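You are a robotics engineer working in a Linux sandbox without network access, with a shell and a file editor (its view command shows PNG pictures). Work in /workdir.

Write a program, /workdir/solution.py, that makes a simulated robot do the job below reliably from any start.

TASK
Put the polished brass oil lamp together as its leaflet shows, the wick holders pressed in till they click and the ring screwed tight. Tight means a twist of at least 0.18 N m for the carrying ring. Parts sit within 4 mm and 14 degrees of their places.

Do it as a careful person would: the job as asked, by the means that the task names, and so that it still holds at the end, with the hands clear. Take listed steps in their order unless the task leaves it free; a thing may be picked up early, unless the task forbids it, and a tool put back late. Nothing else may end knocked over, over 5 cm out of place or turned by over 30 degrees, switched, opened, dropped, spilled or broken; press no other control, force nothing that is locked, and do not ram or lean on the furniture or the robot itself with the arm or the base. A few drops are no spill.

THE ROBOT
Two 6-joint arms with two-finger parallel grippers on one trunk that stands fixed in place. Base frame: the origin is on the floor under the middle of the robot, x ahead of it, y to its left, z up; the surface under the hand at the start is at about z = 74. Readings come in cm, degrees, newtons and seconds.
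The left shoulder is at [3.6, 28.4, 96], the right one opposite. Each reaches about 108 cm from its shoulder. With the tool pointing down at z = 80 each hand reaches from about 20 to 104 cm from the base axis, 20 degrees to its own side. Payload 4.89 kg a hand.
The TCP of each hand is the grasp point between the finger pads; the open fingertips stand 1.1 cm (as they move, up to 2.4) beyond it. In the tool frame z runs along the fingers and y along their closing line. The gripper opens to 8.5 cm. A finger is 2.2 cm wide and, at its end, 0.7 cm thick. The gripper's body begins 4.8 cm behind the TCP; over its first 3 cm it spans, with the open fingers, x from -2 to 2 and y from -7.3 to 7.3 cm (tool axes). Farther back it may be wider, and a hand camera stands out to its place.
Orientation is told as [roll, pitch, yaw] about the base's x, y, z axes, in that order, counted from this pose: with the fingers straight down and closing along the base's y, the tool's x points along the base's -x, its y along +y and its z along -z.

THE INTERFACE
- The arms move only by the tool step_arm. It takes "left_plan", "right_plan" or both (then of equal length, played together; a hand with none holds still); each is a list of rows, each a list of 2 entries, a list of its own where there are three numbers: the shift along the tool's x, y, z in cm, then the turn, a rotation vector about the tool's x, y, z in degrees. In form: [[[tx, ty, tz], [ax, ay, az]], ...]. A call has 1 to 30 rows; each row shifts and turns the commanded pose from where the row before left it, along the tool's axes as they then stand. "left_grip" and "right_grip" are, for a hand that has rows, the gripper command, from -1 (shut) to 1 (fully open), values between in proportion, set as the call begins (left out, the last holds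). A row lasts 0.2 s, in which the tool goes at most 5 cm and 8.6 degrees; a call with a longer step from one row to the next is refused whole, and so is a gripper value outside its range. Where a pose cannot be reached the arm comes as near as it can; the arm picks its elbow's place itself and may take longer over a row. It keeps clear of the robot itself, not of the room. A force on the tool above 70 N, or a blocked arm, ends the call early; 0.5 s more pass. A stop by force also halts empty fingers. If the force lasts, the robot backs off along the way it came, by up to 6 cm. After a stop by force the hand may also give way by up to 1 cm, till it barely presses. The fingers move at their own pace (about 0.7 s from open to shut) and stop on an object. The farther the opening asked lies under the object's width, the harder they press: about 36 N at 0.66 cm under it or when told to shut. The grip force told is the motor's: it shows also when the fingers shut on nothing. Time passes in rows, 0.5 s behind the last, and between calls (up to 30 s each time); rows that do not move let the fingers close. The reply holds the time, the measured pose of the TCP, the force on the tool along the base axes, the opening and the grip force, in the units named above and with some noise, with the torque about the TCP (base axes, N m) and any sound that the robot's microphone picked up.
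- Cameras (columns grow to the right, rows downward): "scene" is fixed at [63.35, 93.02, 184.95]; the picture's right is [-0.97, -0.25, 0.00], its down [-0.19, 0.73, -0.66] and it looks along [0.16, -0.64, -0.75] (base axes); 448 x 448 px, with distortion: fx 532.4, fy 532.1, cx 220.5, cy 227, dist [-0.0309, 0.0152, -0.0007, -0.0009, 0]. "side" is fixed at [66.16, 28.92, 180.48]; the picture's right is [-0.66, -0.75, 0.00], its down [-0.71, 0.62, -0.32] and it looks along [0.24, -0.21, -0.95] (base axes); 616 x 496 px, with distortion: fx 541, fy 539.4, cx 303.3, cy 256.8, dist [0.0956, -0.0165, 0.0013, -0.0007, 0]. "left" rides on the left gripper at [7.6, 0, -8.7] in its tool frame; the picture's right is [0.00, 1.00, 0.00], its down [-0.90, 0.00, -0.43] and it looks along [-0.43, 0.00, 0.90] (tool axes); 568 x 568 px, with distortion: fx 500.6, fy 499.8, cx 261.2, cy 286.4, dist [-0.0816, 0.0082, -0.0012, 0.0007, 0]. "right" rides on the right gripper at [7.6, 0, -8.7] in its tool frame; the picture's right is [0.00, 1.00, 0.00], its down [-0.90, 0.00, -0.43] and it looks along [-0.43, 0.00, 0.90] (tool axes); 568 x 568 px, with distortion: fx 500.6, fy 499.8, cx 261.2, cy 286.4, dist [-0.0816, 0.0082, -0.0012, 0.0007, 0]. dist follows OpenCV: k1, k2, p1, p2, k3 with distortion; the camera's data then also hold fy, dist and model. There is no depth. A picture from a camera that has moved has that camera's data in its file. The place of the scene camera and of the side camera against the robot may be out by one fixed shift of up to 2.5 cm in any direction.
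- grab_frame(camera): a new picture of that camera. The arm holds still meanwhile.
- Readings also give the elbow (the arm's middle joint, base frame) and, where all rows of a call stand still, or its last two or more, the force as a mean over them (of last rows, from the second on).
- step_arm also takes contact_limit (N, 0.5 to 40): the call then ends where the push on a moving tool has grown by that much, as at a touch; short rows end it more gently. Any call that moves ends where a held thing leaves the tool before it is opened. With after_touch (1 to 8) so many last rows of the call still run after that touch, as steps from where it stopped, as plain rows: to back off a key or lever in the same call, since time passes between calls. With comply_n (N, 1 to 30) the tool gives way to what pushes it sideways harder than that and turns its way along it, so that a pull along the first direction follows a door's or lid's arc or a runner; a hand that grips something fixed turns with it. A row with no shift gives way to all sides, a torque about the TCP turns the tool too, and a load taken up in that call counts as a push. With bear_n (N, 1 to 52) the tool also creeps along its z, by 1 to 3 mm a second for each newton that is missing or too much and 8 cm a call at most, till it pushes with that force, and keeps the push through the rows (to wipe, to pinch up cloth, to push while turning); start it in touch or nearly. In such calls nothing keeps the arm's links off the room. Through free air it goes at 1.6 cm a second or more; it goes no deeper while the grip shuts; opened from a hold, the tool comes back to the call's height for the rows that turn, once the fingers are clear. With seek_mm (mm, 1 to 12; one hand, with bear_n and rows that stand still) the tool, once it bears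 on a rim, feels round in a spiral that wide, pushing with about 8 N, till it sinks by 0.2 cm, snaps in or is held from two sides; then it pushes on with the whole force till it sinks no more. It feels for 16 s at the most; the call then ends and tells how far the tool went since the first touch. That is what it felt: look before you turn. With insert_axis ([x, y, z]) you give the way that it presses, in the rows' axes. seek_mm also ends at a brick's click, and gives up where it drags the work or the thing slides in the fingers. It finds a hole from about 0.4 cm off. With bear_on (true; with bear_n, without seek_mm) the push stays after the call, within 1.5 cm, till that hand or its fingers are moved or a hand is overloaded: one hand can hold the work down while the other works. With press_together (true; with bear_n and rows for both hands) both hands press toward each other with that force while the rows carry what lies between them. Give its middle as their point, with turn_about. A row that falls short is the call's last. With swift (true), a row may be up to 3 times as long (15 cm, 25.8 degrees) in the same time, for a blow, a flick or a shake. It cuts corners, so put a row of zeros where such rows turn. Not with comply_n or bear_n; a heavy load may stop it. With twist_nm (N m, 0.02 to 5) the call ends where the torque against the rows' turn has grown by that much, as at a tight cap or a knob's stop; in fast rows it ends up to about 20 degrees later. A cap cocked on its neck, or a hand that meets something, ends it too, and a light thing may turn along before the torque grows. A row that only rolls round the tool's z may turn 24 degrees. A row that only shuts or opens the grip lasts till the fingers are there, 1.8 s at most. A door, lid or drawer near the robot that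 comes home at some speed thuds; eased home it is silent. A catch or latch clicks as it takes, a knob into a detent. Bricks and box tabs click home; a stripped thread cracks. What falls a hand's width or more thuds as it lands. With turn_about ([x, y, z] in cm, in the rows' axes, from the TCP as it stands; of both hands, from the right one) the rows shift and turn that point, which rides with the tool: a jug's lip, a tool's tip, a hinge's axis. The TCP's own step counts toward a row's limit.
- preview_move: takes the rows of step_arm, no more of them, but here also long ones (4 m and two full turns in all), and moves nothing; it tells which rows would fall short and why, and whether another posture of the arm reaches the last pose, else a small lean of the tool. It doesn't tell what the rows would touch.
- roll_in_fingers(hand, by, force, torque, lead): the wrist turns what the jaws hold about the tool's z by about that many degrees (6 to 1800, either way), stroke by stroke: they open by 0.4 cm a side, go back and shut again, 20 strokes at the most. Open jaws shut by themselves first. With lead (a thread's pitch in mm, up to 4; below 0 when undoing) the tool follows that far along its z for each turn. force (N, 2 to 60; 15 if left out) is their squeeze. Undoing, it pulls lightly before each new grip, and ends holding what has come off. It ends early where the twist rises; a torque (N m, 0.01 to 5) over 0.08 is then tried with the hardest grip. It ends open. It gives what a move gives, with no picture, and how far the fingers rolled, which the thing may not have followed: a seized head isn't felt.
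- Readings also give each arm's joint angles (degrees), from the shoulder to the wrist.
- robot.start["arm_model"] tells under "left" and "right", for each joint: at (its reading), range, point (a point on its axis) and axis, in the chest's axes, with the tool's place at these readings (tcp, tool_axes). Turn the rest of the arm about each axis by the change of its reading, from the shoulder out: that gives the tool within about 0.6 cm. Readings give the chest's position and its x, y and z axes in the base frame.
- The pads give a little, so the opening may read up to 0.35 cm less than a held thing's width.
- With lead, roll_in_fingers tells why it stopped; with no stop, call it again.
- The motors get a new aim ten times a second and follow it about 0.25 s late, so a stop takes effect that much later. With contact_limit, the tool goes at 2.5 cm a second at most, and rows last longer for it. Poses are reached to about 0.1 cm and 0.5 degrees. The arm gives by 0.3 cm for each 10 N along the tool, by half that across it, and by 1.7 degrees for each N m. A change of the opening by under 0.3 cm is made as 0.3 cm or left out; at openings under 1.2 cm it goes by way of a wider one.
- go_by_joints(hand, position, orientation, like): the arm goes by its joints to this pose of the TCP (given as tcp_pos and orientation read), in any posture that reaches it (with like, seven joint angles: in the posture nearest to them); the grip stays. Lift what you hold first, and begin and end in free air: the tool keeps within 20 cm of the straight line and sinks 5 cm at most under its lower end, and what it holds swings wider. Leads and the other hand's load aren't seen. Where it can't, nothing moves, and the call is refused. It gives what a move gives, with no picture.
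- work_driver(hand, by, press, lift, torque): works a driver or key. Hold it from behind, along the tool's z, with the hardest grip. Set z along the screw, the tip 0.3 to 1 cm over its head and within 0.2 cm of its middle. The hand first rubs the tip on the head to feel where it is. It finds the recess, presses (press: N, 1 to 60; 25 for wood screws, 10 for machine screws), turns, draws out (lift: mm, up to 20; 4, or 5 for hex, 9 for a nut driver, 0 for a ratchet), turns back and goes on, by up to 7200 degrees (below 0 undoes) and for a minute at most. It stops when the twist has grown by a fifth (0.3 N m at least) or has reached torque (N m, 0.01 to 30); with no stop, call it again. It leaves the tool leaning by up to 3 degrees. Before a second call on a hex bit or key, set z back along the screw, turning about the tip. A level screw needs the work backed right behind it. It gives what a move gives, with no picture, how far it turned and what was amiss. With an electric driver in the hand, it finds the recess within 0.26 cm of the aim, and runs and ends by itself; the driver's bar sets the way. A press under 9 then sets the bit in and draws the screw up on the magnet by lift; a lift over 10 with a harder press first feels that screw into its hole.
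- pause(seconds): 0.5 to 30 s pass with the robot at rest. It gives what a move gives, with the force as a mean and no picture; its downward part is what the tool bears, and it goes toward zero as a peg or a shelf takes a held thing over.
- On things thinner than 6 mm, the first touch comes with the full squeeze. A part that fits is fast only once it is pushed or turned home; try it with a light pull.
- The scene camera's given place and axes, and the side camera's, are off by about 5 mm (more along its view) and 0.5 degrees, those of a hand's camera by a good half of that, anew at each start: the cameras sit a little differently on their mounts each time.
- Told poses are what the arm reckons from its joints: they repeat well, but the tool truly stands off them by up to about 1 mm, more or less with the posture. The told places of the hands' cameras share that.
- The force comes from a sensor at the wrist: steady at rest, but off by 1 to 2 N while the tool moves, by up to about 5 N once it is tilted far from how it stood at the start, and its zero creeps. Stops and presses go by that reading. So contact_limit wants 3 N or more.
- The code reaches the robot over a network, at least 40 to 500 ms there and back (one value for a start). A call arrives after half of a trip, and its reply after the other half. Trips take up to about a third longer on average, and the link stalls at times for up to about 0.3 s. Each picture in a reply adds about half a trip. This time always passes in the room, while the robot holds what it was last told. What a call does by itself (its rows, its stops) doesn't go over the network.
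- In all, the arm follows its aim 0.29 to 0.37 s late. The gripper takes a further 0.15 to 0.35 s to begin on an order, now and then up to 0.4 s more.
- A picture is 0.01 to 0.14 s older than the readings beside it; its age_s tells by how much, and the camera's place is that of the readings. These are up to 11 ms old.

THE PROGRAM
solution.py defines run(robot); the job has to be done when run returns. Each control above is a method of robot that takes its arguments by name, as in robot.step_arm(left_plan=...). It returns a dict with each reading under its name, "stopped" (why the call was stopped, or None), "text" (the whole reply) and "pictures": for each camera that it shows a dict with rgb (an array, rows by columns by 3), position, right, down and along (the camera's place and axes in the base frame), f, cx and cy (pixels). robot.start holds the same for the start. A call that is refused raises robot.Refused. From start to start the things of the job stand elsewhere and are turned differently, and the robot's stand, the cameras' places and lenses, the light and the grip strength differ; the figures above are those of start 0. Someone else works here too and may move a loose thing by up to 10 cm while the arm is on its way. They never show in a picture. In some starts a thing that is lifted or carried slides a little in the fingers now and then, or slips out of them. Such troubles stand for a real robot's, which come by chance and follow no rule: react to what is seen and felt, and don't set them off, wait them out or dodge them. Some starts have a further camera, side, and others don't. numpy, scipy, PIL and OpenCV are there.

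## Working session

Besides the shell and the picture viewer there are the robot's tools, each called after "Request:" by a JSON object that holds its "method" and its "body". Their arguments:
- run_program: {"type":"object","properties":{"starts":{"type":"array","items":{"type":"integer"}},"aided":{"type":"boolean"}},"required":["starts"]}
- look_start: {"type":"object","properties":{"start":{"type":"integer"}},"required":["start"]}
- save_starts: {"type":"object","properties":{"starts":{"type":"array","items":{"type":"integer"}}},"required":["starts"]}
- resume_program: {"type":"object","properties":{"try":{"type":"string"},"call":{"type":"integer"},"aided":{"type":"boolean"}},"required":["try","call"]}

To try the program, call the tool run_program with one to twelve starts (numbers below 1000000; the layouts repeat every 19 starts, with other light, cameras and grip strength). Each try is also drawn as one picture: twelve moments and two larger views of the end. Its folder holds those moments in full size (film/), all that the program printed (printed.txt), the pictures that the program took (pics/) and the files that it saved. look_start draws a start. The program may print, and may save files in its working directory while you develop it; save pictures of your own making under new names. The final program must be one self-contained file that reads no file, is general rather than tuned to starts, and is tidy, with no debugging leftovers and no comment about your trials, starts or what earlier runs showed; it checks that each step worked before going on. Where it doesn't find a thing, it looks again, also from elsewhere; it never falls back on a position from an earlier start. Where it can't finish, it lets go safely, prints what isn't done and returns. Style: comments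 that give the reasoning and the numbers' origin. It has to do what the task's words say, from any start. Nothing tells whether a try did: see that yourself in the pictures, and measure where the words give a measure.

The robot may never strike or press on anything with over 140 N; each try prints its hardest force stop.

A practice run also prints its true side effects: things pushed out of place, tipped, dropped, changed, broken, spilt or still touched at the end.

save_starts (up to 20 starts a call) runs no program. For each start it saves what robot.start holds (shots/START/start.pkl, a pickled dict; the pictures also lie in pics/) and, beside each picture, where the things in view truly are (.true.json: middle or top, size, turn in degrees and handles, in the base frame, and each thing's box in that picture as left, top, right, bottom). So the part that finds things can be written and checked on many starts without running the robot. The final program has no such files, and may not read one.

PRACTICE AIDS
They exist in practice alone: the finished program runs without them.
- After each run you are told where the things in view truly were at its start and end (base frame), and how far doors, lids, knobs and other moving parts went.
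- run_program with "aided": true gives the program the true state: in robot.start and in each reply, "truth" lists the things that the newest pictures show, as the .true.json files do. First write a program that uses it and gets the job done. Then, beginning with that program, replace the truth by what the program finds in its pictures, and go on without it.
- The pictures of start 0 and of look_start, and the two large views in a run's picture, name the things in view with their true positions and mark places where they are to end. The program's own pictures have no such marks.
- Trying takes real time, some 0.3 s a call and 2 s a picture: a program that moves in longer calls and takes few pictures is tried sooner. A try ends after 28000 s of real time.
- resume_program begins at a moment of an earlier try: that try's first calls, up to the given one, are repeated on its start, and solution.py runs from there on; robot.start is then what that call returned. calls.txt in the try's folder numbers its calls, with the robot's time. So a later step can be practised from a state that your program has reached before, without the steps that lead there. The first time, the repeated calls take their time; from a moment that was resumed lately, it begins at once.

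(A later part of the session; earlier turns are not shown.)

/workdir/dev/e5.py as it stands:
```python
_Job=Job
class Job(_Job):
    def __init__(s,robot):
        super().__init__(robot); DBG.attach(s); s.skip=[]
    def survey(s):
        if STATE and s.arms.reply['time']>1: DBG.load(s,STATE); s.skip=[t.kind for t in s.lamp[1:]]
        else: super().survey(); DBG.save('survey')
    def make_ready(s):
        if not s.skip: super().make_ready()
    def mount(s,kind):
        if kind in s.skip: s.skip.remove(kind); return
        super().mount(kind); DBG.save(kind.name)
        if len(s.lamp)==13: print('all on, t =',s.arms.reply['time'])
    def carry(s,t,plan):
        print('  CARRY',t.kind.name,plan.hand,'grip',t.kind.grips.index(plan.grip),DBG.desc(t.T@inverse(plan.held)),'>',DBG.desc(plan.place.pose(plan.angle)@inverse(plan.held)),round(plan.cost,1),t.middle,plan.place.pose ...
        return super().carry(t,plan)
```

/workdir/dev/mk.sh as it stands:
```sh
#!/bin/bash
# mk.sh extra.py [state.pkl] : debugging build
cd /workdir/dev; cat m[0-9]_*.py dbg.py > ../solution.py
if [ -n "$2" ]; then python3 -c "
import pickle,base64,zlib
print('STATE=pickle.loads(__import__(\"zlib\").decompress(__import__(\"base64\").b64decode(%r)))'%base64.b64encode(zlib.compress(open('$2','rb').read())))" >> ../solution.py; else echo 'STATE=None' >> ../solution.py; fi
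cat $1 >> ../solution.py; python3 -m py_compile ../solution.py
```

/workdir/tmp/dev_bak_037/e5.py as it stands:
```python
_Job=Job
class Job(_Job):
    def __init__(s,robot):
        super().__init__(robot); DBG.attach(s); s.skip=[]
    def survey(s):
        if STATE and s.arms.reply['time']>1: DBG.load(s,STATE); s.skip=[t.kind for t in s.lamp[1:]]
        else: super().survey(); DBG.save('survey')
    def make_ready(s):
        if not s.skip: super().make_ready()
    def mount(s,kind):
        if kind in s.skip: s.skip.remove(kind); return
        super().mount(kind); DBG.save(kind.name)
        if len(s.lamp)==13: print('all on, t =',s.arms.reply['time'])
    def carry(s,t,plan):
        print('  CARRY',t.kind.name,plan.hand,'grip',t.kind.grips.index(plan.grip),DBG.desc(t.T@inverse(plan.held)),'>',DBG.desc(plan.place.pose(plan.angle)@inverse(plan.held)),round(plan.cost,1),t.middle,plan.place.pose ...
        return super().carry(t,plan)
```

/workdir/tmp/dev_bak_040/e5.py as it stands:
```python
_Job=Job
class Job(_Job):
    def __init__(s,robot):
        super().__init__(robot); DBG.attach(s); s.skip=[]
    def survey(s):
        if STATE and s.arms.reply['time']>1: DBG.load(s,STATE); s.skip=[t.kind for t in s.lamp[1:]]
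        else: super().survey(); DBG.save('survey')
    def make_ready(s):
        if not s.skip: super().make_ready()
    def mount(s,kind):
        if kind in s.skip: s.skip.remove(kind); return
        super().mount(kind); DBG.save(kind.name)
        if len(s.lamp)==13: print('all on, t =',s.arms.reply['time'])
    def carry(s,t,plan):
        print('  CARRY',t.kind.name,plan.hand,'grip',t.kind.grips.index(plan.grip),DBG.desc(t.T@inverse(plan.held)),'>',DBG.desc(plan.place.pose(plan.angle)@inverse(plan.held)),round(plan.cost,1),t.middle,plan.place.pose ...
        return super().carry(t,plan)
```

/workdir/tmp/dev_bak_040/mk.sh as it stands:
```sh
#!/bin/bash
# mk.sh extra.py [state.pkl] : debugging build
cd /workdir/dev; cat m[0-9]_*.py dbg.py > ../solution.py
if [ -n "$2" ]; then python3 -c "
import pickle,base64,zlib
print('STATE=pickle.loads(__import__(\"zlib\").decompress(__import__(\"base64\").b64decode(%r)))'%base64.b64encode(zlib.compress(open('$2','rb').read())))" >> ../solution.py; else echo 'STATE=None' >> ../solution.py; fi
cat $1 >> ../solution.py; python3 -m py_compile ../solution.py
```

```bash
cd /workdir; ls runs/045*; cat runs/045*/log.txt | cut -c1-220 | head -150
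```

```text
calls.txt
film
film.png
log.txt
looks.pkl
pics
printed.txt
solution.py
state_488.pkl
state_507.pkl
state_525.pkl
410 1006.5 R 5  [93.62, -27.95, 99.17] h-0 l2 F [0.2, 0.1, 0.6] [-0.03, 0.01, 0.05] 8.51  
411 picture right OFF wick holder [-1.19 33.57 12.07] tilt -90 true [91.1, -32.6, 76.4] t90 y106.0
#   seated wick holder [ 0. -0.  0.] 0.0 0
#   glimpse [ 91.41 -32.51  76.  ] [(0, 40), (0, 58), (-15, 76)]
412 1009.5 R 7  [92.85, -38.58, 96.51] h45 l14 F [-0.1, 0.0, 0.5] [-0.02, 0.0, 0.04] 8.51  
413 picture right
#   seated wick holder [ 0. -0.  0.] 0.0 0
414 1013.9 R 13  [93.15, -17.45, 96.49] h-45 l14 F [-0.4, 0.3, 1.2] [-0.04, -0.05, 0.03] 8.51  
415 picture right
#   seated wick holder [ 0. -0.  0.] 0.0 0
416 1018.7 R 11  [72.77, -32.52, 95.76] h0 l24 F [-0.7, 0.7, 0.8] [-0.12, -0.05, -0.03] 8.51  
417 picture right
#   seated wick holder [ 0. -0.  0.] 0.0 0
418 1021.0 R 4  [79.77, -32.52, 100.37] h0 l6 F [-0.4, 0.5, 0.9] [-0.11, -0.06, 0.03] 8.51  
419 picture right
#   seated wick holder [ 0. -0.  0.] 0.0 0
#   anyhow wick holder [ 91.08 -32.54  76.33] 88.99837573514634
#   CARRY wick holder right grip 4 h-88 l-4 > h75 l-4 7.0 [ 91.08 -32.54  76.33] [66.45  2.   74.73]
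420 1036.6 R 1 {'grip': 0.25} [79.78, -32.55, 100.37] h0 l6 F [-0.49, 0.5, 0.8] [-0.13, -0.1, 0.02] 5.33  
421 1040.1 R 13  [91.02, -31.92, 83.45] h-88 l-4 F [0.0, 0.3, 1.0] [-0.06, -0.02, 0.03] 5.33  
422 picture right
#   seen wick holder [ 0.04 -0.11  0.  ] [ 0.85 72.  ]
423 1043.1 R 4 {'contact_limit': 6} [91.14, -31.96, 79.24] h-89 l-4 F [0.1, 0.3, 1.1] [-0.06, -0.02, 0.06] 5.33  
424 1045.0 R 5 {'contact_limit': 5} [91.07, -32.0, 78.37] h-89 l-4 F [-0.1, 0.2, 0.9] [-0.05, -0.04, 0.05] 5.33  
#   down None [-0.04 -0.   -0.05]
425 1046.6 R 1 {'grip': -1.0} [91.09, -32.04, 78.42] h-89 l-4 F [0.02, 0.15, 1.09] [-0.06, 0.0, 0.06] 3.08  
426 1047.8 R 1  [91.09, -32.05, 78.42] h-89 l-4 F [0.03, 0.27, 1.08] [-0.05, -0.02, 0.05] 3.08  
427 1049.7 R 5  [91.08, -32.02, 83.41] h-89 l-4 F [-0.1, 0.0, 0.6] [-0.02, -0.05, 0.02] 3.08  
428 picture right HELD wick holder [-0.02 -0.02  0.02] tilt -1
#   held 3.08 [0.03 0.02 0.03] [ 0.1  -0.25 -0.31] (0.8529411764705882, 68)
429 1057.2 R 30  [67.82, 1.41, 86.15] h75 l-4 F [0.0, 0.6, 1.2] [-0.09, 0.0, 0.05] 3.08  
430 1058.5 R 2  [67.82, 1.38, 80.27] h75 l-4 F [-0.3, 0.4, 1.3] [-0.07, -0.07, 0.05] 3.08  
431 1060.5 R 6 {'contact_limit': 6} [67.84, 1.41, 77.38] h75 l-4 F [-0.3, 0.6, 1.2] [-0.1, -0.05, 0.06] 3.08  
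432 picture right HELD wick holder [-0.02  0.13  0.  ] tilt -0
#   lined [0.01 0.01 0.01] [-0.49  0.15 -0.19] [array([ 0. ,  0.3,  0.1, -0.3, -0.2,  0. ])] [array([  0.94, 114.  ])]
433 1062.6 R 4 {'contact_limit': 6} [67.96, 1.33, 77.42] h75 l-4 F [0.0, 0.8, 1.2] [-0.14, -0.01, 0.04] 3.04  
434 1064.7 R 5 {'contact_limit': 6} [67.82, 1.4, 77.44] h75 l-4 F [-0.4, 0.4, 0.9] [-0.08, -0.06, 0.04] 3.04  
435 1066.4 R 4 {'contact_limit': 6} [67.84, 1.37, 77.46] h75 l-4 F [-0.1, 0.4, 0.7] [-0.08, -0.02, 0.04] 1.44  
436 1068.7 R 11 {'contact_limit': 6} [67.82, 1.39, 77.21] h75 l-4 F [-0.2, 0.6, 1.6] [-0.12, -0.06, 0.04] 1.44 stopped in row 7 (right hand): TOUCH 
#   lowered [-0.06  0.01  0.39] [-0.1  0.2  0.9]
437 1070.3 R 1 {'grip': 0.25} [67.81, 1.39, 77.21] h75 l-4 F [-0.24, 0.6, 1.43] [-0.1, -0.06, 0.03] 5.33  
438 1071.5 R 2  [67.88, 1.42, 80.19] h75 l-4 F [-0.2, 0.6, 0.7] [-0.1, -0.05, 0.04] 5.33  
#   CARRY wick holder left grip 0 h0 l-12 > h-16 l78 1.6 [68.    2.   74.73] [81.95  1.18 86.92]
439 1078.6 R 25  [48.19, -52.13, 105.97] h0 l0 F [0.0, 0.6, 0.7] [-0.09, 0.0, 0.03] 5.33  
440 1080.1 L 1 {'grip': -0.13} [48.02, 51.83, 106.22] h-0 l-0 F [1.68, 0.05, 1.38] [0.02, 0.26, 0.0] 3.67  
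441 1085.8 L 24  [69.11, 1.97, 81.72] h0 l-12 F [2.4, 1.0, 1.1] [-0.1, 0.33, 0.02] 3.67  
442 picture left
#   seen wick holder [0.06 0.   0.  ] [ 0.35 79.  ]
# wick holder: it is not where it was
443 1087.9 L 1 {'grip': 1.0} [69.1, 1.96, 81.72] h0 l-12 F [2.27, 0.29, 0.82] [0.02, 0.28, -0.01] 8.51  
444 1090.3 L 7  [58.24, 2.08, 99.28] h0 l2 F [1.9, 0.8, 1.0] [-0.07, 0.27, -0.02] 8.51  
445 picture left OFF wick holder [14.13  7.28 13.77] tilt -90 true [68.0, 1.9, 74.7] t90 y-15.0
#   seated wick holder [ 0. -0.  0.] 0.0 0
#   detected wick holder [67.87  2.08 74.73] [1.]
#   glimpse [67.12  1.8  76.  ] [(0, 40), (0, 58), (0, 76)]
446 1094.1 L 10  [64.63, -7.34, 99.04] h70 l2 F [1.9, 1.7, 0.5] [-0.21, 0.28, -0.03] 8.51  
447 picture left
#   seated wick holder [ 0. -0.  0.] 0.0 0
#   detected wick holder [67.87  2.   74.73] [0.9  0.89]
#   CARRY wick holder right grip 0 h74 l-12 > h14 l78 1.7 [67.87  2.   74.73] [81.95  1.18 86.92]
448 1102.3 L 25  [48.16, 52.0, 106.07] h-0 l0 F [1.8, 0.1, 0.8] [0.04, 0.29, -0.01] 8.51  
449 1104.0 R 1 {'grip': -0.13} [48.2, -52.09, 106.0] h0 l-0 F [-0.01, 0.62, 1.1] [-0.08, 0.0, 0.04] 3.73  
450 1110.0 R 26  [68.1, 3.07, 81.52] h74 l-12 F [-0.6, 1.2, 1.7] [-0.14, -0.14, 0.08] 3.73  
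451 picture right
#   seen wick holder [0.13 0.02 0.  ] [ 1. 85.]
452 1113.0 R 4 {'contact_limit': 6} [68.37, 3.07, 77.59] h76 l-12 F [-0.4, 1.0, 1.6] [-0.11, -0.08, 0.08] 3.73  
453 1114.7 R 4 {'contact_limit': 6} [68.24, 3.18, 77.5] h76 l-12 F [-0.7, 1.3, 1.5] [-0.18, -0.13, 0.07] 3.73  
454 1116.3 R 4 {'contact_limit': 5} [68.25, 3.09, 76.66] h76 l-12 F [-0.5, 1.0, 1.4] [-0.13, -0.1, 0.07] 3.73  
#   down None [-0.03 -0.03 -0.05]
455 1118.0 R 1 {'grip': -1.0} [68.26, 3.08, 76.68] h76 l-12 F [-0.56, 1.01, 1.51] [-0.12, -0.12, 0.08] 1.48  
456 1119.0 R 1  [68.26, 3.08, 76.68] h76 l-12 F [-0.57, 0.98, 1.42] [-0.13, -0.09, 0.07] 1.48  
457 1120.9 R 5  [68.27, 3.06, 81.63] h76 l-12 F [-0.5, 1.0, 0.7] [-0.13, -0.1, 0.06] 1.48  
458 picture right HELD wick holder [-0.01  0.   -0.02] tilt +0
#   held 1.48 [ 0.08  0.09 -0.  ] [ 0.54 -0.15 -0.  ] (0.9238095238095239, 105)
459 1123.8 R 8  [77.94, -11.92, 81.79] h76 l-12 F [-0.6, 1.1, 1.0] [-0.14, -0.1, 0.06] 1.48  
460 1130.5 R 28  [80.26, 0.77, 93.97] h14 l78 F [-1.4, 0.2, -0.1] [-0.06, -0.05, -0.06] 1.48  
461 1132.7 R 7 {'contact_limit': 6} [80.15, 0.66, 90.95] h14 l79 F [-0.8, 0.3, 0.1] [-0.09, 0.0, -0.05] 1.48  
462 1136.7 L 15  [73.21, 16.23, 96.46] h-60 l49 F [-0.2, 2.2, 2.3] [0.08, 0.13, -0.08] 8.51  
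463 picture left HELD wick holder [0.25 0.14 0.09] tilt -3
464 picture right HELD wick holder [0.25 0.14 0.19] tilt -3
#   lined [-0.18 -0.1   0.07] [ 0.28 -0.37 -0.16] [array([-0.5, -0.7, -0. , -0.2,  0.2,  0. ]), array([-2.1,  0.8, -0.5, -0. , -0.2,  0.8])] [array([  0.7, 105. ]), array([  0.69, 318.  ]), array([ 0.07, 15.  ]), array([
465 1141.2 R 5 {'contact_limit': 6} [79.95, 0.55, 90.99] h14 l79 F [-1.1, 0.6, 0.3] [-0.1, 0.02, -0.12] 1.48  
466 1144.0 R 18 {'contact_limit': 6} [79.94, 0.54, 90.51] h14 l79 F [-0.9, 0.6, 0.5] [-0.06, -0.05, -0.08] 1.48 stopped in row 10 (right hand): TOUCH 
#   lowered [-0.03 -0.04  0.89] [0.2 0.  0.2]
467 1146.3 R 13 {'contact_limit': 11} [79.91, 0.54, 90.5] h14 l80 F [-0.8, 0.5, 1.0] [-0.07, -0.03, -0.07] 1.48 stopped in row 7 (right hand): TOUCH 
#   lowered [-0.06 -0.04  0.88] [ 0.3 -0.1  0.7]
468 1153.7 R 2 {'bear_n': 7, 'seek_mm': 4, 'insert_axis': [0.983571470813386, 0.0056702433804549784, 0.1804300699495489]} [80.31, 0.58, 89.79] h14 l80 F [-1.21, 0.54, 6.28] [-0.05, -0.07, -0.06] 1.48 stopped in row 2 (ri
#   felt [0.34 0.   0.17]
469 1155.4 R 1 {'grip': -0.13} [80.3, 0.59, 89.78] h14 l80 F [-0.93, 0.25, 0.29] [-0.05, -0.05, -0.03] 3.73  
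470 1156.4 R 1  [80.29, 0.61, 91.24] h14 l80 F [-1.0, 0.6, 0.2] [-0.09, -0.02, -0.12] 3.73  
471 picture right
472 1158.4 R 1 {'grip': -0.44} [80.29, 0.61, 91.25] h14 l80 F [-1.06, 0.64, 0.19] [-0.09, 0.0, -0.13] 2.45  
473 1159.5 R 1  [80.48, 0.64, 91.46] h14 l78 F [-0.9, 0.3, 0.3] [-0.07, -0.01, -0.07] 2.45  
474 1160.7 R 2  [80.54, 0.79, 90.99] h14 l78 F [-0.9, 0.4, 0.4] [-0.1, 0.0, -0.08] 2.45  
475 1162.4 R 1 {'grip': -1.0} [80.55, 0.76, 91.0] h14 l78 F [-0.74, 0.01, 0.42] [-0.13, 0.01, -0.14] 0.56  
476 1163.5 R 1  [80.55, 0.77, 91.0] h14 l78 F [-0.38, -0.62, 0.51] [-0.11, -0.03, -0.12] 0.56  
#   press [0.06 0.05 0.41] [ 0.52 -1.02  0.11] 0.56 
477 1165.2 R 4  [80.55, 0.74, 90.97] h14 l78 F [-0.41, -0.86, 5.77] [-0.07, -0.1, -0.09] 0.56  
#   press [0.06 0.02 0.38] [ 0.49 -1.26  5.37] 0.56 
478 1166.8 R 4  [80.53, 0.72, 90.96] h14 l79 F [-0.38, -0.43, 9.29] [-0.07, -0.12, -0.09] 0.56  
#   press [ 0.04 -0.    0.37] [ 0.52 -0.83  8.89] 0.56 
479 1168.5 R 4  [80.51, 0.71, 90.94] h14 l79 F [-0.04, -0.42, 13.91] [-0.06, -0.19, -0.09] 0.56  
#   press [ 0.02 -0.01  0.35] [ 0.86 -0.82 13.51] 0.56 
480 1170.2 R 4  [80.5, 0.71, 90.77] h14 l79 F [0.07, -0.37, 15.69] [-0.07, -0.14, -0.05] 0.56  
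#   press [ 0.01 -0.01  0.18] [ 0.97 -0.77 15.29] 0.56 
481 1171.8 R 4  [80.49, 0.71, 90.74] h14 l79 F [0.05, -0.28, 19.29] [-0.03, -0.28, -0.06] 0.56  
#   press [ 0.   -0.01  0.15] [ 0.95 -0.68 18.89] 0.56 
482 1173.4 R 4  [80.56, 0.67, 90.64] h14 l80 F [0.0, -0.3, 22.56] [-0.02, -0.36, -0.1] 0.56  ['heard: snap']
#   press [ 0.07 -0.05  0.05] [ 0.9  -0.7  22.16] 0.56 heard: snap
483 1175.1 R 4  [80.57, 0.67, 90.65] h14 l79 F [-0.02, -0.08, 13.89] [-0.04, -0.29, -0.11] 0.56  
#   eased [ 0.08 -0.05  0.06] [ 0.88 -0.48 13.49]
484 1176.8 R 4  [80.58, 0.67, 90.66] h14 l79 F [-3.24, 0.85, 8.38] [-0.04, -0.2, -0.07] 0.56  
#   eased [ 0.09 -0.05  0.07] [-2.34  0.45  7.98]
485 1178.5 R 4  [80.58, 0.67, 90.67] h14 l78 F [-0.4, 0.04, 5.09] [-0.05, -0.21, -0.11] 0.56  
#   eased [ 0.09 -0.05  0.08] [ 0.5  -0.36  4.69]
486 1180.4 R 1 {'grip': -0.44} [80.58, 0.67, 90.66] h14 l79 F [-0.88, 0.33, 0.19] [-0.08, -0.03, -0.1] 2.39  
487 1181.6 R 2  [80.6, 0.59, 92.87] h14 l78 F [-1.1, 0.3, -0.2] [-0.06, -0.07, -0.08] 2.39  
488 picture right
#   seated wick holder [-0.   -0.    0.02] 0.69 72
#   == state wick holder at call 488
#   CARRY lamp shade right grip 0 h-0 l24 > h-1 l24 0.7 [ 90.01 -29.24  78.64] [85.95 12.54 83.06]
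489 1187.3 R 19  [89.5, -29.25, 87.73] h0 l24 F [-1.2, 0.9, 0.9] [-0.15, -0.11, -0.02] 2.39  
490 picture right
#   seen lamp shade [-0.05  0.05  0.  ] [ 0.96 98.  ]
491 1190.3 R 4 {'contact_limit': 6} [89.39, -29.15, 83.48] h-0 l24 F [-0.9, 0.6, 0.9] [-0.12, -0.05, -0.01] 2.39  
492 1191.9 R 4 {'contact_limit': 5} [89.39, -29.16, 82.7] h-0 l24 F [-1.2, 0.5, 1.0] [-0.1, -0.11, 0.01] 2.39  
#   down None [-0.04  0.03 -0.  ]
493 1193.4 R 1 {'grip': -1.0} [89.4, -29.19, 82.7] h0 l24 F [-1.17, 0.08, 0.83] [-0.19, -0.13, 0.0] 0.2  
494 1194.5 R 1  [89.4, -29.19, 82.7] h0 l24 F [-1.17, -0.63, 0.81] [-0.17, -0.12, 0.01] 0.2  
495 1196.4 R 5  [89.41, -29.17, 87.75] h0 l24 F [-1.1, 0.4, -0.1] [-0.08, -0.13, -0.01] 0.2  
496 picture right HELD lamp shade [-0.03 -0.06 -0.01] tilt +0
#   held 0.2 [-0.01  0.05  0.03] [ 0.4  -0.17 -0.13] (0.945054945054945, 91)
497 1200.7 L 15  [47.9, 52.03, 105.95] h0 l0 F [2.0, 0.1, 1.1] [0.01, 0.29, -0.02] 8.51  
498 1207.2 R 27  [85.51, 12.51, 96.33] h-1 l23 F [-1.2, 0.2, 0.3] [-0.07, -0.11, 0.02] 0.2  
499 1209.2 R 6 {'contact_limit': 6} [85.49, 12.46, 93.31] h-1 l23 F [-1.2, 0.8, 0.4] [-0.14, -0.12, -0.01] 0.2  
500 1213.1 L 14  [73.49, 24.82, 92.93] h-45 l49 F [0.1, 2.9, 2.6] [-0.03, 0.25, -0.24] 8.51  
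501 picture left HELD lamp shade [0.02 0.05 0.08] tilt +0
502 picture right
#   lined [0.2  0.04 0.02] [-0.09 -0.   -0.75] [array([ 0.5, -0.3, -0. ,  0.2,  0. ,  0.3]), array([-0.6,  0.6, -1.1, -0.3, -0.1,  0.2])] [array([ 0.95, 83.  ]), array([ 1., 85.]), array([ 0.78, 97.  ]), array([ 0.91, 68
503 1217.3 R 5 {'contact_limit': 6} [85.57, 12.57, 93.4] h-2 l23 F [-1.0, 0.7, 0.6] [-0.14, -0.08, -0.01] 0.2  
504 1223.1 R 24 {'contact_limit': 6} [85.56, 12.56, 91.51] h-1 l24 F [-1.3, 0.5, 1.9] [-0.09, -0.13, 0.01] 0.2 stopped in row 24 (right hand): TOUCH 
#   lowered [-0.05  0.02  0.06] [-0.3 -0.2  1.3]
505 1224.9 R 1 {'grip': -0.44} [85.56, 12.56, 91.51] h-1 l24 F [-1.35, 0.71, 1.26] [-0.13, -0.1, -0.01] 2.39  
506 1226.1 R 2  [85.58, 12.58, 94.44] h-1 l24 F [-1.3, 0.8, 0.7] [-0.14, -0.14, -0.02] 2.39  
507 picture right
#   seated lamp shade [0.   0.01 0.08] 1.0 81
#   == state lamp shade at call 507
#   CARRY lamp shade right grip 0 h-0 l28 > h-2 l28 0.9 [ 90.   -34.84  78.64] [85.79 -2.63 83.05]
508 1233.0 R 25  [89.24, -34.86, 87.8] h-0 l28 F [-1.1, 0.7, 0.9] [-0.13, -0.09, -0.03] 2.39  
509 picture right
```

```bash
cd /workdir/dev; ./mk.sh e5.py; cp -r /workdir/dev /workdir/tmp/dev_bak_045; tail -5 ../solution.py
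```

```text
        super().mount(kind); DBG.save(kind.name)
        if len(s.lamp)==13: print('all on, t =',s.arms.reply['time'])
    def carry(s,t,plan):
        print('  CARRY',t.kind.name,plan.hand,'grip',t.kind.grips.index(plan.grip),DBG.desc(t.T@inverse(plan.held)),'>',DBG.desc(plan.place.pose(plan.angle)@inverse(plan.held)),round(plan.cost,1),t.middle,plan.place.pose()[:3,3])
        return super().carry(t,plan)
```

Request:
{"method": "run_program", "body": {"starts": [247,248,249,250,251,252,253,254,255,256,257,258], "aided": true}}

```text
start 247: the program ran to its end; ended at 800 s after 248 calls; force stops 0; side effects: none; picture: runs/046_start247/film.png
truly, at the start (base frame, cm): baluster middle [75.8, 8.1, 76.3], turned -89.0 degrees; drip pan middle [87.3, 26.9, 74.9], turned 92.0 degrees; shade bracket middle [88.2, 45.2, 74.7], turned 58.0 degrees; oil font middle [92.2, -17.6, 75.8], turned -51.0 degrees; font lid middle [77.5, 40.2, 76.1], turned 122.0 degrees; lamp shade middle [90.0, -29.2, 78.6], turned -90.0 degrees; lamp shade middle [90.0, -34.8, 78.6], turned -90.0 degrees; wick holder middle [75.7, 19.2, 74.7], turned 57.0 degrees; wick holder middle [79.1, -34.2, 74.7], turned 119.0 degrees; wick holder middle [74.7, 1.5, 74.7], turned -101.0 degrees; wick holder middle [87.9, -6.0, 74.7], turned 154.0 degrees; carrying ring middle [78.0, -24.2, 74.9], turned 113.0 degrees; lamp foot middle [86.0, 5.0, 83.5], turned -90.0 degrees
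truly, at the end (base frame, cm): baluster middle [86.1, 5.0, 78.9], turned -91.0 degrees; drip pan middle [86.1, 5.0, 82.1], turned 75.0 degrees; shade bracket middle [86.1, 5.0, 83.7], turned -91.0 degrees; oil font middle [86.1, 4.9, 86.2], turned -91.0 degrees; font lid middle [86.1, 5.0, 90.1], turned 91.0 degrees; lamp shade middle [90.0, -29.2, 78.6], turned -90.0 degrees; lamp shade middle [90.0, -34.8, 78.6], turned -90.0 degrees; wick holder middle [75.7, 19.2, 74.7], turned 57.0 degrees; wick holder middle [79.1, -34.2, 74.7], turned 119.0 degrees; wick holder middle [74.7, 1.5, 74.7], turned -101.0 degrees; wick holder middle [90.7, -10.3, 74.8], turned -118.0 degrees; carrying ring middle [89.1, -18.1, 74.9], turned 92.0 degrees
43 wick holder: it is not where it was
198 carrying ring: no hand can get at it
202 carrying ring: no hand can get at it
206 carrying ring: no hand can get at it
210 carrying ring: no hand can get at it
214 carrying ring: no hand can get at it
218 carrying ring: no hand can get at it
222 carrying ring: no hand can get at it
226 carrying ring: no hand can get at it
230 carrying ring: no hand can get at it
234 carrying ring: no hand can get at it
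238 carrying ring: no hand can get at it
242 carrying ring: no hand can get at it
246 carrying ring: no hand can get at it
246 Stopped: the carrying ring would not go on. Not done: carrying ring, wick holder, wick holder, wick holder, wick holder, lamp shade, lamp shade.

start 248: the program ran to its end; ended at 1035 s after 488 calls; force stops 0; side effects: none; picture: runs/046_start248/film.png
truly, at the start (base frame, cm): baluster middle [73.5, 24.7, 76.3], turned -8.0 degrees; drip pan middle [89.0, 21.4, 74.9], turned 1.0 degrees; shade bracket middle [85.4, 36.3, 74.7], turned -161.0 degrees; oil font middle [65.3, -0.4, 75.8], turned 92.0 degrees; font lid middle [65.0, 23.9, 76.1], turned -167.0 degrees; lamp shade middle [85.0, -29.2, 78.6], turned -90.0 degrees; lamp shade middle [85.0, -34.8, 78.6], turned -90.0 degrees; wick holder middle [80.1, -5.0, 74.7], turned 43.0 degrees; wick holder middle [62.0, -22.2, 74.7], turned 87.0 degrees; wick holder middle [73.7, -7.0, 74.7], turned -65.0 degrees; wick holder middle [92.2, -19.5, 74.7], turned 153.0 degrees; carrying ring middle [82.5, -11.8, 74.9], turned -108.0 degrees; lamp foot middle [81.0, 5.0, 83.5], turned -90.0 degrees
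truly, at the end (base frame, cm): baluster middle [81.0, 5.0, 78.9], turned -24.0 degrees; drip pan middle [81.0, 5.0, 82.1], turned -13.0 degrees; shade bracket middle [81.0, 5.0, 83.7], turned 92.0 degrees; oil font middle [81.0, 5.0, 86.2], turned 92.0 degrees; font lid middle [80.9, 5.0, 90.1], turned -180.0 degrees; lamp shade middle [80.8, 12.6, 87.4], turned -88.0 degrees; lamp shade middle [81.1, -2.6, 87.4], turned -88.0 degrees; wick holder middle [76.9, 8.9, 88.5], turned -158.0 degrees; wick holder middle [85.1, 1.2, 88.6], turned -133.0 degrees; wick holder middle [84.9, 9.1, 88.6], turned 137.0 degrees; wick holder middle [77.1, 0.9, 88.5], turned -147.0 degrees; carrying ring middle [81.0, 4.9, 94.9], turned -127.0 degrees
481 all on, t = 1015.5

start 249: the program ran to its end; ended at 1138 s after 543 calls; force stops 0; side effects: none; picture: runs/046_start249/film.png
truly, at the start (base frame, cm): baluster middle [63.4, 15.0, 76.3], turned -5.0 degrees; drip pan middle [77.7, 32.7, 74.9], turned 90.0 degrees; shade bracket middle [81.9, 49.3, 74.7], turned -25.0 degrees; oil font middle [87.2, -0.5, 75.8], turned -91.0 degrees; font lid middle [67.8, 47.5, 76.1], turned -121.0 degrees; lamp shade middle [85.0, -19.2, 78.6], turned -90.0 degrees; lamp shade middle [85.0, -24.8, 78.6], turned -90.0 degrees; wick holder middle [95.9, 10.4, 74.7], turned 146.0 degrees; wick holder middle [68.9, 11.1, 74.7], turned 70.0 degrees; wick holder middle [67.9, 20.9, 74.7], turned 6.0 degrees; wick holder middle [82.4, -12.7, 74.7], turned 90.0 degrees; carrying ring middle [74.1, 0.1, 74.9], turned -68.0 degrees; lamp foot middle [81.0, 15.0, 83.5], turned -90.0 degrees
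truly, at the end (base frame, cm): baluster middle [81.1, 14.9, 78.9], turned -3.0 degrees; drip pan middle [81.1, 14.9, 82.1], turned 74.0 degrees; shade bracket middle [81.1, 14.9, 83.7], turned -90.0 degrees; oil font middle [81.1, 14.9, 86.2], turned 177.0 degrees; font lid middle [81.1, 14.9, 90.1], turned -151.0 degrees; lamp shade middle [81.0, 22.5, 87.4], turned -90.0 degrees; lamp shade middle [81.2, 7.3, 87.4], turned -90.0 degrees; wick holder middle [84.8, 10.7, 88.6], turned -114.0 degrees; wick holder middle [76.8, 11.2, 88.5], turned -175.0 degrees; wick holder middle [85.3, 18.7, 88.6], turned 128.0 degrees; wick holder middle [77.3, 19.1, 88.5], turned 141.0 degrees; carrying ring middle [81.1, 15.0, 94.9], turned 62.0 degrees
325 wick holder: stopped in row 5 (right hand): the held thing left the tool; the commanded pose is now the measured one
391 wick holder: it slid too far in the fingers
536 all on, t = 1119.8

start 250: the program ran to its end; ended at 1016 s after 486 calls; force stops 0; side effects: none; picture: runs/046_start250/film.png
truly, at the start (base frame, cm): baluster middle [74.9, 33.6, 76.3], turned 36.0 degrees; drip pan middle [92.0, 32.1, 74.9], turned -119.0 degrees; shade bracket middle [62.2, 42.2, 74.7], turned -103.0 degrees; oil font middle [90.4, -13.7, 75.8], turned 15.0 degrees; font lid middle [68.8, 11.0, 76.1], turned 116.0 degrees; lamp shade middle [85.0, -24.2, 78.6], turned -90.0 degrees; lamp shade middle [85.0, -29.8, 78.6], turned -90.0 degrees; wick holder middle [81.0, -15.3, 74.7], turned -15.0 degrees; wick holder middle [75.0, -7.4, 74.7], turned 98.0 degrees; wick holder middle [64.5, -25.0, 74.7], turned 88.0 degrees; wick holder middle [71.6, -4.4, 74.7], turned 91.0 degrees; carrying ring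 middle [61.0, 21.1, 74.9], turned 68.0 degrees; lamp foot middle [81.0, 10.0, 83.5], turned -90.0 degrees
truly, at the end (base frame, cm): baluster middle [81.1, 9.9, 78.9], turned 20.0 degrees; drip pan middle [81.0, 9.9, 82.1], turned -133.0 degrees; shade bracket middle [81.0, 9.9, 83.7], turned -90.0 degrees; oil font middle [81.1, 9.9, 86.2], turned 0.0 degrees; font lid middle [81.1, 9.9, 90.1], turned 116.0 degrees; lamp shade middle [81.1, 2.4, 87.4], turned -90.0 degrees; lamp shade middle [81.1, 17.5, 87.4], turned -90.0 degrees; wick holder middle [85.1, 5.9, 88.6], turned -136.0 degrees; wick holder middle [77.1, 13.9, 88.6], turned -160.0 degrees; wick holder middle [77.1, 5.9, 88.6], turned -177.0 degrees; wick holder middle [85.1, 13.9, 88.6], turned 129.0 degrees; carrying ring middle [81.1, 10.0, 94.9], turned 55.0 degrees
479 all on, t = 997.3

start 251: the program ran to its end; ended at 1057 s after 531 calls; force stops 0; side effects: none; picture: runs/046_start251/film.png
truly, at the start (base frame, cm): baluster middle [68.1, 51.3, 76.3], turned 77.0 degrees; drip pan middle [91.7, 33.3, 74.9], turned 171.0 degrees; shade bracket middle [90.9, 46.2, 74.7], turned -19.0 degrees; oil font middle [82.3, -2.9, 75.8], turned -6.0 degrees; font lid middle [82.0, 59.5, 76.1], turned 147.0 degrees; lamp shade middle [85.0, -19.2, 78.6], turned -90.0 degrees; lamp shade middle [85.0, -24.8, 78.6], turned -90.0 degrees; wick holder middle [92.9, -1.1, 74.7], turned -120.0 degrees; wick holder middle [64.8, 21.6, 74.7], turned -14.0 degrees; wick holder middle [79.2, -12.4, 74.7], turned -61.0 degrees; wick holder middle [61.8, -11.7, 74.7], turned -158.0 degrees; carrying ring middle [66.6, 4.8, 74.9], turned -161.0 degrees; lamp foot middle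 [81.0, 15.0, 83.5], turned -90.0 degrees
truly, at the end (base frame, cm): drip pan middle [81.1, 14.9, 82.1], turned 156.0 degrees; shade bracket middle [81.1, 14.9, 83.7], turned -90.0 degrees; oil font middle [81.1, 14.9, 86.2], turned 1.0 degrees; font lid middle [81.1, 14.9, 90.1], turned 40.0 degrees; lamp shade middle [81.1, 22.5, 87.4], turned -90.0 degrees; lamp shade middle [81.2, 7.3, 87.4], turned -90.0 degrees; wick holder middle [77.1, 18.9, 88.5], turned -157.0 degrees; wick holder middle [85.1, 10.9, 88.6], turned -141.0 degrees; wick holder middle [77.1, 10.9, 88.6], turned -166.0 degrees; wick holder middle [85.1, 18.9, 88.6], turned 137.0 degrees; carrying ring middle [81.0, 14.9, 94.9], turned -132.0 degrees
116 oil font: stopped in row 5 (left hand): the held thing left the tool; the commanded pose is now the measured one
163 font lid: stopped in row 9 (left hand): the held thing left the tool; the commanded pose is now the measured one
206 carrying ring: stopped in row 5 (left hand): the held thing left the tool; the commanded pose is now the measured one
524 all on, t = 1041.8

start 252: the program ran to its end; ended at 1003 s after 481 calls; force stops 0; side effects: none; picture: runs/046_start252/film.png
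truly, at the start (base frame, cm): baluster middle [65.6, 25.1, 76.3], turned 5.0 degrees; drip pan middle [78.6, 27.1, 74.9], turned 49.0 degrees; shade bracket middle [71.4, 40.3, 74.7], turned 179.0 degrees; oil font middle [87.2, -4.7, 75.8], turned 22.0 degrees; font lid middle [64.0, 18.4, 76.1], turned -77.0 degrees; lamp shade middle [85.0, -24.2, 78.6], turned -90.0 degrees; lamp shade middle [85.0, -29.8, 78.6], turned -90.0 degrees; wick holder middle [97.0, -22.3, 74.7], turned -156.0 degrees; wick holder middle [61.9, -7.6, 74.7], turned 136.0 degrees; wick holder middle [83.9, -15.2, 74.7], turned 128.0 degrees; wick holder middle [92.6, -33.7, 74.7], turned -13.0 degrees; carrying ring middle [94.6, 19.5, 74.9], turned 152.0 degrees; lamp foot middle [81.0, 10.0, 83.5], turned -90.0 degrees
truly, at the end (base frame, cm): baluster middle [81.1, 9.9, 78.9], turned 6.0 degrees; drip pan middle [80.9, 10.0, 82.1], turned 33.0 degrees; shade bracket middle [81.0, 10.0, 83.7], turned -90.0 degrees; oil font middle [81.0, 9.9, 86.2], turned 0.0 degrees; font lid middle [80.9, 9.9, 90.1], turned -88.0 degrees; lamp shade middle [81.0, 2.4, 87.4], turned -90.0 degrees; lamp shade middle [80.9, 17.6, 87.4], turned -90.0 degrees; wick holder middle [77.0, 5.9, 88.5], turned -152.0 degrees; wick holder middle [85.0, 13.9, 88.6], turned 131.0 degrees; wick holder middle [85.0, 5.9, 88.6], turned -137.0 degrees; wick holder middle [77.0, 13.9, 88.5], turned 180.0 degrees; carrying ring middle [81.0, 10.0, 94.9], turned 49.0 degrees
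90 shade bracket: the fingers missed it
474 all on, t = 984.7

start 253: the program ran to its end; ended at 1091 s after 501 calls; force stops 0; side effects: none; picture: runs/046_start253/film.png
truly, at the start (base frame, cm): baluster middle [91.8, 9.4, 76.3], turned 120.0 degrees; drip pan middle [73.6, 24.1, 74.9], turned -105.0 degrees; shade bracket middle [91.6, 40.7, 74.7], turned -91.0 degrees; oil font middle [72.1, -41.0, 75.8], turned 161.0 degrees; font lid middle [101.7, 26.9, 76.1], turned -119.0 degrees; lamp shade middle [85.0, -29.2, 78.6], turned -90.0 degrees; lamp shade middle [85.0, -34.8, 78.6], turned -90.0 degrees; wick holder middle [67.4, -5.1, 74.7], turned -52.0 degrees; wick holder middle [61.8, -16.7, 74.7], turned 31.0 degrees; wick holder middle [82.8, -13.8, 74.7], turned -91.0 degrees; wick holder middle [67.1, 5.9, 74.7], turned -17.0 degrees; carrying ring middle [82.8, -6.6, 74.9], turned 139.0 degrees; lamp foot middle [81.0, 5.0, 83.5], turned -90.0 degrees
truly, at the end (base frame, cm): baluster middle [81.0, 5.0, 78.9], turned 120.0 degrees; drip pan middle [80.9, 4.9, 82.1], turned -119.0 degrees; shade bracket middle [81.0, 5.0, 83.7], turned -89.0 degrees; oil font middle [81.0, 4.9, 86.2], turned -179.0 degrees; font lid middle [80.9, 4.9, 90.1], turned -136.0 degrees; lamp shade middle [80.9, 12.5, 87.4], turned -89.0 degrees; lamp shade middle [81.1, -2.6, 87.4], turned -89.0 degrees; wick holder middle [77.0, 0.9, 88.6], turned 166.0 degrees; wick holder middle [85.0, 0.9, 88.6], turned -136.0 degrees; wick holder middle [77.0, 8.9, 88.5], turned -155.0 degrees; wick holder middle [85.0, 8.9, 88.6], turned 133.0 degrees; carrying ring middle [81.0, 5.0, 94.9], turned 52.0 degrees
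88 shade bracket: stopped in row 5 (left hand): the held thing left the tool; the commanded pose is now the measured one
494 all on, t = 1072.8

start 254: the program ran to its end; ended at 1129 s after 506 calls; force stops 0; side effects: none; picture: runs/046_start254/film.png
truly, at the start (base frame, cm): baluster middle [96.9, 49.1, 76.3], turned -29.0 degrees; drip pan middle [83.6, 36.2, 74.9], turned -9.0 degrees; shade bracket middle [61.2, 33.2, 74.7], turned 92.0 degrees; oil font middle [86.6, -10.3, 75.8], turned -100.0 degrees; font lid middle [69.4, 38.6, 76.1], turned -97.0 degrees; lamp shade middle [85.0, -24.2, 78.6], turned -90.0 degrees; lamp shade middle [85.0, -29.8, 78.6], turned -90.0 degrees; wick holder middle [70.7, 11.7, 74.7], turned -90.0 degrees; wick holder middle [67.9, 4.4, 74.7], turned 127.0 degrees; wick holder middle [74.7, -25.8, 74.7], turned 135.0 degrees; wick holder middle [75.2, 0.3, 74.7], turned 158.0 degrees; carrying ring middle [65.8, -29.2, 74.9], turned 6.0 degrees; lamp foot middle [81.0, 10.0, 83.5], turned -90.0 degrees
truly, at the end (base frame, cm): baluster middle [81.0, 10.0, 78.9], turned -61.0 degrees; drip pan middle [81.0, 9.9, 82.1], turned -25.0 degrees; shade bracket middle [81.1, 9.9, 83.7], turned 89.0 degrees; oil font middle [81.0, 10.0, 86.2], turned -90.0 degrees; font lid middle [81.0, 10.0, 90.1], turned -115.0 degrees; lamp shade middle [80.9, 2.3, 87.4], turned -90.0 degrees; lamp shade middle [81.3, 17.5, 87.4], turned -91.0 degrees; wick holder middle [77.0, 14.0, 88.5], turned 143.0 degrees; wick holder middle [85.0, 13.9, 88.6], turned 130.0 degrees; wick holder middle [84.9, 5.9, 88.6], turned -122.0 degrees; wick holder middle [76.9, 6.0, 88.6], turned -170.0 degrees; carrying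 ring middle [81.1, 10.0, 94.9], turned 52.0 degrees
112 oil font: it is not where it was
499 all on, t = 1110.3

start 255: the program ran to its end; ended at 1184 s after 552 calls; force stops 0; side effects: none; picture: runs/046_start255/film.png
truly, at the start (base frame, cm): baluster middle [67.8, 26.6, 76.3], turned -121.0 degrees; drip pan middle [85.6, 25.8, 74.9], turned -89.0 degrees; shade bracket middle [86.9, 38.0, 74.7], turned 172.0 degrees; oil font middle [88.4, -6.6, 75.8], turned -32.0 degrees; font lid middle [62.2, 43.8, 76.1], turned 164.0 degrees; lamp shade middle [85.0, -24.2, 78.6], turned -90.0 degrees; lamp shade middle [85.0, -29.8, 78.6], turned -90.0 degrees; wick holder middle [92.7, 7.9, 74.7], turned 2.0 degrees; wick holder middle [77.4, -38.9, 74.7], turned 151.0 degrees; wick holder middle [84.2, -17.6, 74.7], turned -143.0 degrees; wick holder middle [70.8, 0.0, 74.7], turned 158.0 degrees; carrying ring middle [70.9, -30.8, 74.9], turned -41.0 degrees; lamp foot middle [81.0, 10.0, 83.5], turned -90.0 degrees
truly, at the end (base frame, cm): baluster middle [81.1, 10.0, 78.9], turned -136.0 degrees; drip pan middle [81.1, 10.0, 82.1], turned -104.0 degrees; shade bracket middle [81.1, 10.0, 83.7], turned 90.0 degrees; oil font middle [81.1, 9.9, 86.2], turned -90.0 degrees; font lid middle [81.1, 9.9, 90.1], turned 134.0 degrees; lamp shade middle [81.0, 17.6, 87.4], turned -90.0 degrees; lamp shade middle [81.1, 2.4, 87.4], turned -90.0 degrees; wick holder middle [85.1, 13.9, 88.6], turned 121.0 degrees; wick holder middle [77.1, 14.0, 88.5], turned -162.0 degrees; wick holder middle [77.0, 6.0, 88.5], turned -129.0 degrees; wick holder middle [85.0, 5.9, 88.6], turned -137.0 degrees; carrying ring middle [81.1, 10.0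, 94.9], turned -3.0 degrees
57 baluster: it is not where it was
144 oil font: stopped in row 5 (left hand): the held thing left the tool; the commanded pose is now the measured one
545 all on, t = 1163.0

start 256: the program ran to its end; ended at 980 s after 479 calls; force stops 0; side effects: none; picture: runs/046_start256/film.png
truly, at the start (base frame, cm): baluster middle [66.4, 6.3, 76.3], turned -85.0 degrees; drip pan middle [95.8, 34.8, 74.9], turned -135.0 degrees; shade bracket middle [72.2, 46.9, 74.7], turned -179.0 degrees; oil font middle [81.1, -12.3, 75.8], turned 59.0 degrees; font lid middle [66.7, 28.6, 76.1], turned -176.0 degrees; lamp shade middle [85.0, -29.2, 78.6], turned -90.0 degrees; lamp shade middle [85.0, -34.8, 78.6], turned -90.0 degrees; wick holder middle [69.8, 13.8, 74.7], turned -12.0 degrees; wick holder middle [64.6, -5.3, 74.7], turned -109.0 degrees; wick holder middle [93.2, -30.8, 74.7], turned 37.0 degrees; wick holder middle [63.2, -31.9, 74.7], turned -128.0 degrees; carrying ring middle [84.3, 20.8, 74.9], turned 160.0 degrees; lamp foot middle [81.0, 5.0, 83.5], turned -90.0 degrees
truly, at the end (base frame, cm): baluster middle [81.0, 5.0, 78.9], turned -84.0 degrees; drip pan middle [81.0, 5.0, 82.1], turned -155.0 degrees; shade bracket middle [81.0, 5.0, 83.7], turned 92.0 degrees; oil font middle [81.0, 5.0, 86.2], turned 92.0 degrees; font lid middle [80.9, 5.0, 90.1], turned 173.0 degrees; lamp shade middle [80.7, 12.5, 87.4], turned -88.0 degrees; lamp shade middle [81.2, -2.6, 87.4], turned -88.0 degrees; wick holder middle [84.8, 9.1, 88.6], turned 137.0 degrees; wick holder middle [77.1, 0.9, 88.5], turned 164.0 degrees; wick holder middle [76.8, 8.9, 88.5], turned -158.0 degrees; wick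 holder middle [85.1, 1.1, 88.6], turned -134.0 degrees; carrying ring middle [81.0, 5.1, 94.9], turned 52.0 degrees
111 oil font: it is not where it was
472 all on, t = 962.8

start 257: the program ran to its end; ended at 1202 s after 580 calls; force stops 0; side effects: none; picture: runs/046_start257/film.png
truly, at the start (base frame, cm): baluster middle [70.4, 12.2, 76.3], turned 93.0 degrees; drip pan middle [89.0, 31.6, 74.9], turned -65.0 degrees; shade bracket middle [90.3, 55.3, 74.7], turned 70.0 degrees; oil font middle [85.3, -9.4, 75.8], turned -157.0 degrees; font lid middle [73.9, 40.3, 76.1], turned 114.0 degrees; lamp shade middle [90.0, -19.2, 78.6], turned -90.0 degrees; lamp shade middle [90.0, -24.8, 78.6], turned -90.0 degrees; wick holder middle [80.1, -27.8, 74.7], turned -156.0 degrees; wick holder middle [98.9, 9.2, 74.7], turned 17.0 degrees; wick holder middle [66.4, 26.7, 74.7], turned -77.0 degrees; wick holder middle [66.5, -18.9, 74.7], turned 35.0 degrees; carrying ring middle [67.8, -2.0, 74.9], turned 172.0 degrees
truly, at the end (base frame, cm): baluster middle [86.0, 14.9, 78.9], turned 95.0 degrees; drip pan middle [86.0, 14.9, 82.1], turned -75.0 degrees; shade bracket middle [86.0, 14.9, 83.7], turned -87.0 degrees; oil font middle [86.0, 14.9, 86.2], turned -177.0 degrees; font lid middle [86.0, 14.9, 90.1], turned 91.0 degrees; lamp shade middle [85.5, 22.5, 87.4], turned -86.0 degrees; lamp shade middle [86.5, 7.4, 87.4], turned -86.0 degrees; wick holder middle [82.2, 10.7, 88.6], turned -149.0 degrees; wick holder middle [81.8, 18.7, 88.5], turned -175.0 degrees; wick holder middle [89.8, 19.1, 88.6], turned 144.0 degrees; wick holder middle [90.2, 11.1, 88.6], turned -136.0 degrees; carrying ring middle [86.1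, 15.0, 94.9], turned 56.0 degrees
50 wick holder: it slid too far in the fingers
136 shade bracket: stopped in row 7 (left hand): the held thing left the tool; the commanded pose is now the measured one
572 all on, t = 1178.9

start 258: the program ran to its end; ended at 772 s after 244 calls; force stops 0; side effects: none; picture: runs/046_start258/film.png
truly, at the start (base frame, cm): baluster middle [72.8, 15.0, 76.3], turned 10.0 degrees; drip pan middle [93.2, 22.4, 74.9], turned 54.0 degrees; shade bracket middle [98.0, 45.6, 74.7], turned -166.0 degrees; oil font middle [86.2, -16.6, 75.8], turned 104.0 degrees; font lid middle [73.6, 29.0, 76.1], turned -77.0 degrees; lamp shade middle [90.0, -29.2, 78.6], turned -90.0 degrees; lamp shade middle [90.0, -34.8, 78.6], turned -90.0 degrees; wick holder middle [72.7, -7.6, 74.7], turned 158.0 degrees; wick holder middle [100.1, 0.2, 74.7], turned -60.0 degrees; wick holder middle [66.1, -26.3, 74.7], turned -105.0 degrees; wick holder middle [65.6, -18.6, 74.7], turned 68.0 degrees; carrying ring middle [73.6, 0.1, 74.9], turned -52.0 degrees
truly, at the end (base frame, cm): baluster middle [86.1, 5.0, 78.9], turned 11.0 degrees; drip pan middle [86.1, 5.0, 82.1], turned 39.0 degrees; shade bracket middle [86.0, 5.0, 83.7], turned 90.0 degrees; oil font middle [86.1, 5.0, 86.2], turned 90.0 degrees; font lid middle [86.1, 4.9, 90.1], turned -92.0 degrees; lamp shade middle [90.0, -29.2, 78.6], turned -90.0 degrees; lamp shade middle [90.0, -34.8, 78.6], turned -90.0 degrees; wick holder middle [72.7, -7.6, 74.7], turned 158.0 degrees; wick holder middle [67.8, 8.0, 74.7], turned -119.0 degrees; wick holder middle [66.1, -26.3, 74.7], turned -105.0 degrees; wick holder middle [65.6, -18.6, 74.7],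 turned 68.0 degrees; carrying ring middle [73.6, 0.1, 74.9], turned -52.0 degrees
181 carrying ring: no hand can get at it
187 carrying ring: no hand can get at it
191 carrying ring: no hand can get at it
195 carrying ring: no hand can get at it
199 carrying ring: no hand can get at it
203 carrying ring: no hand can get at it
207 carrying ring: no hand can get at it
211 carrying ring: no hand can get at it
215 carrying ring: no hand can get at it
219 carrying ring: no hand can get at it
223 carrying ring: no hand can get at it
227 carrying ring: no hand can get at it
231 carrying ring: no hand can get at it
235 carrying ring: no hand can get at it
239 carrying ring: no hand can get at it
243 carrying ring: no hand can get at it
243 Stopped: the carrying ring would not go on. Not done: carrying ring, wick holder, wick holder, wick holder, wick holder, lamp shade, lamp shade.
```

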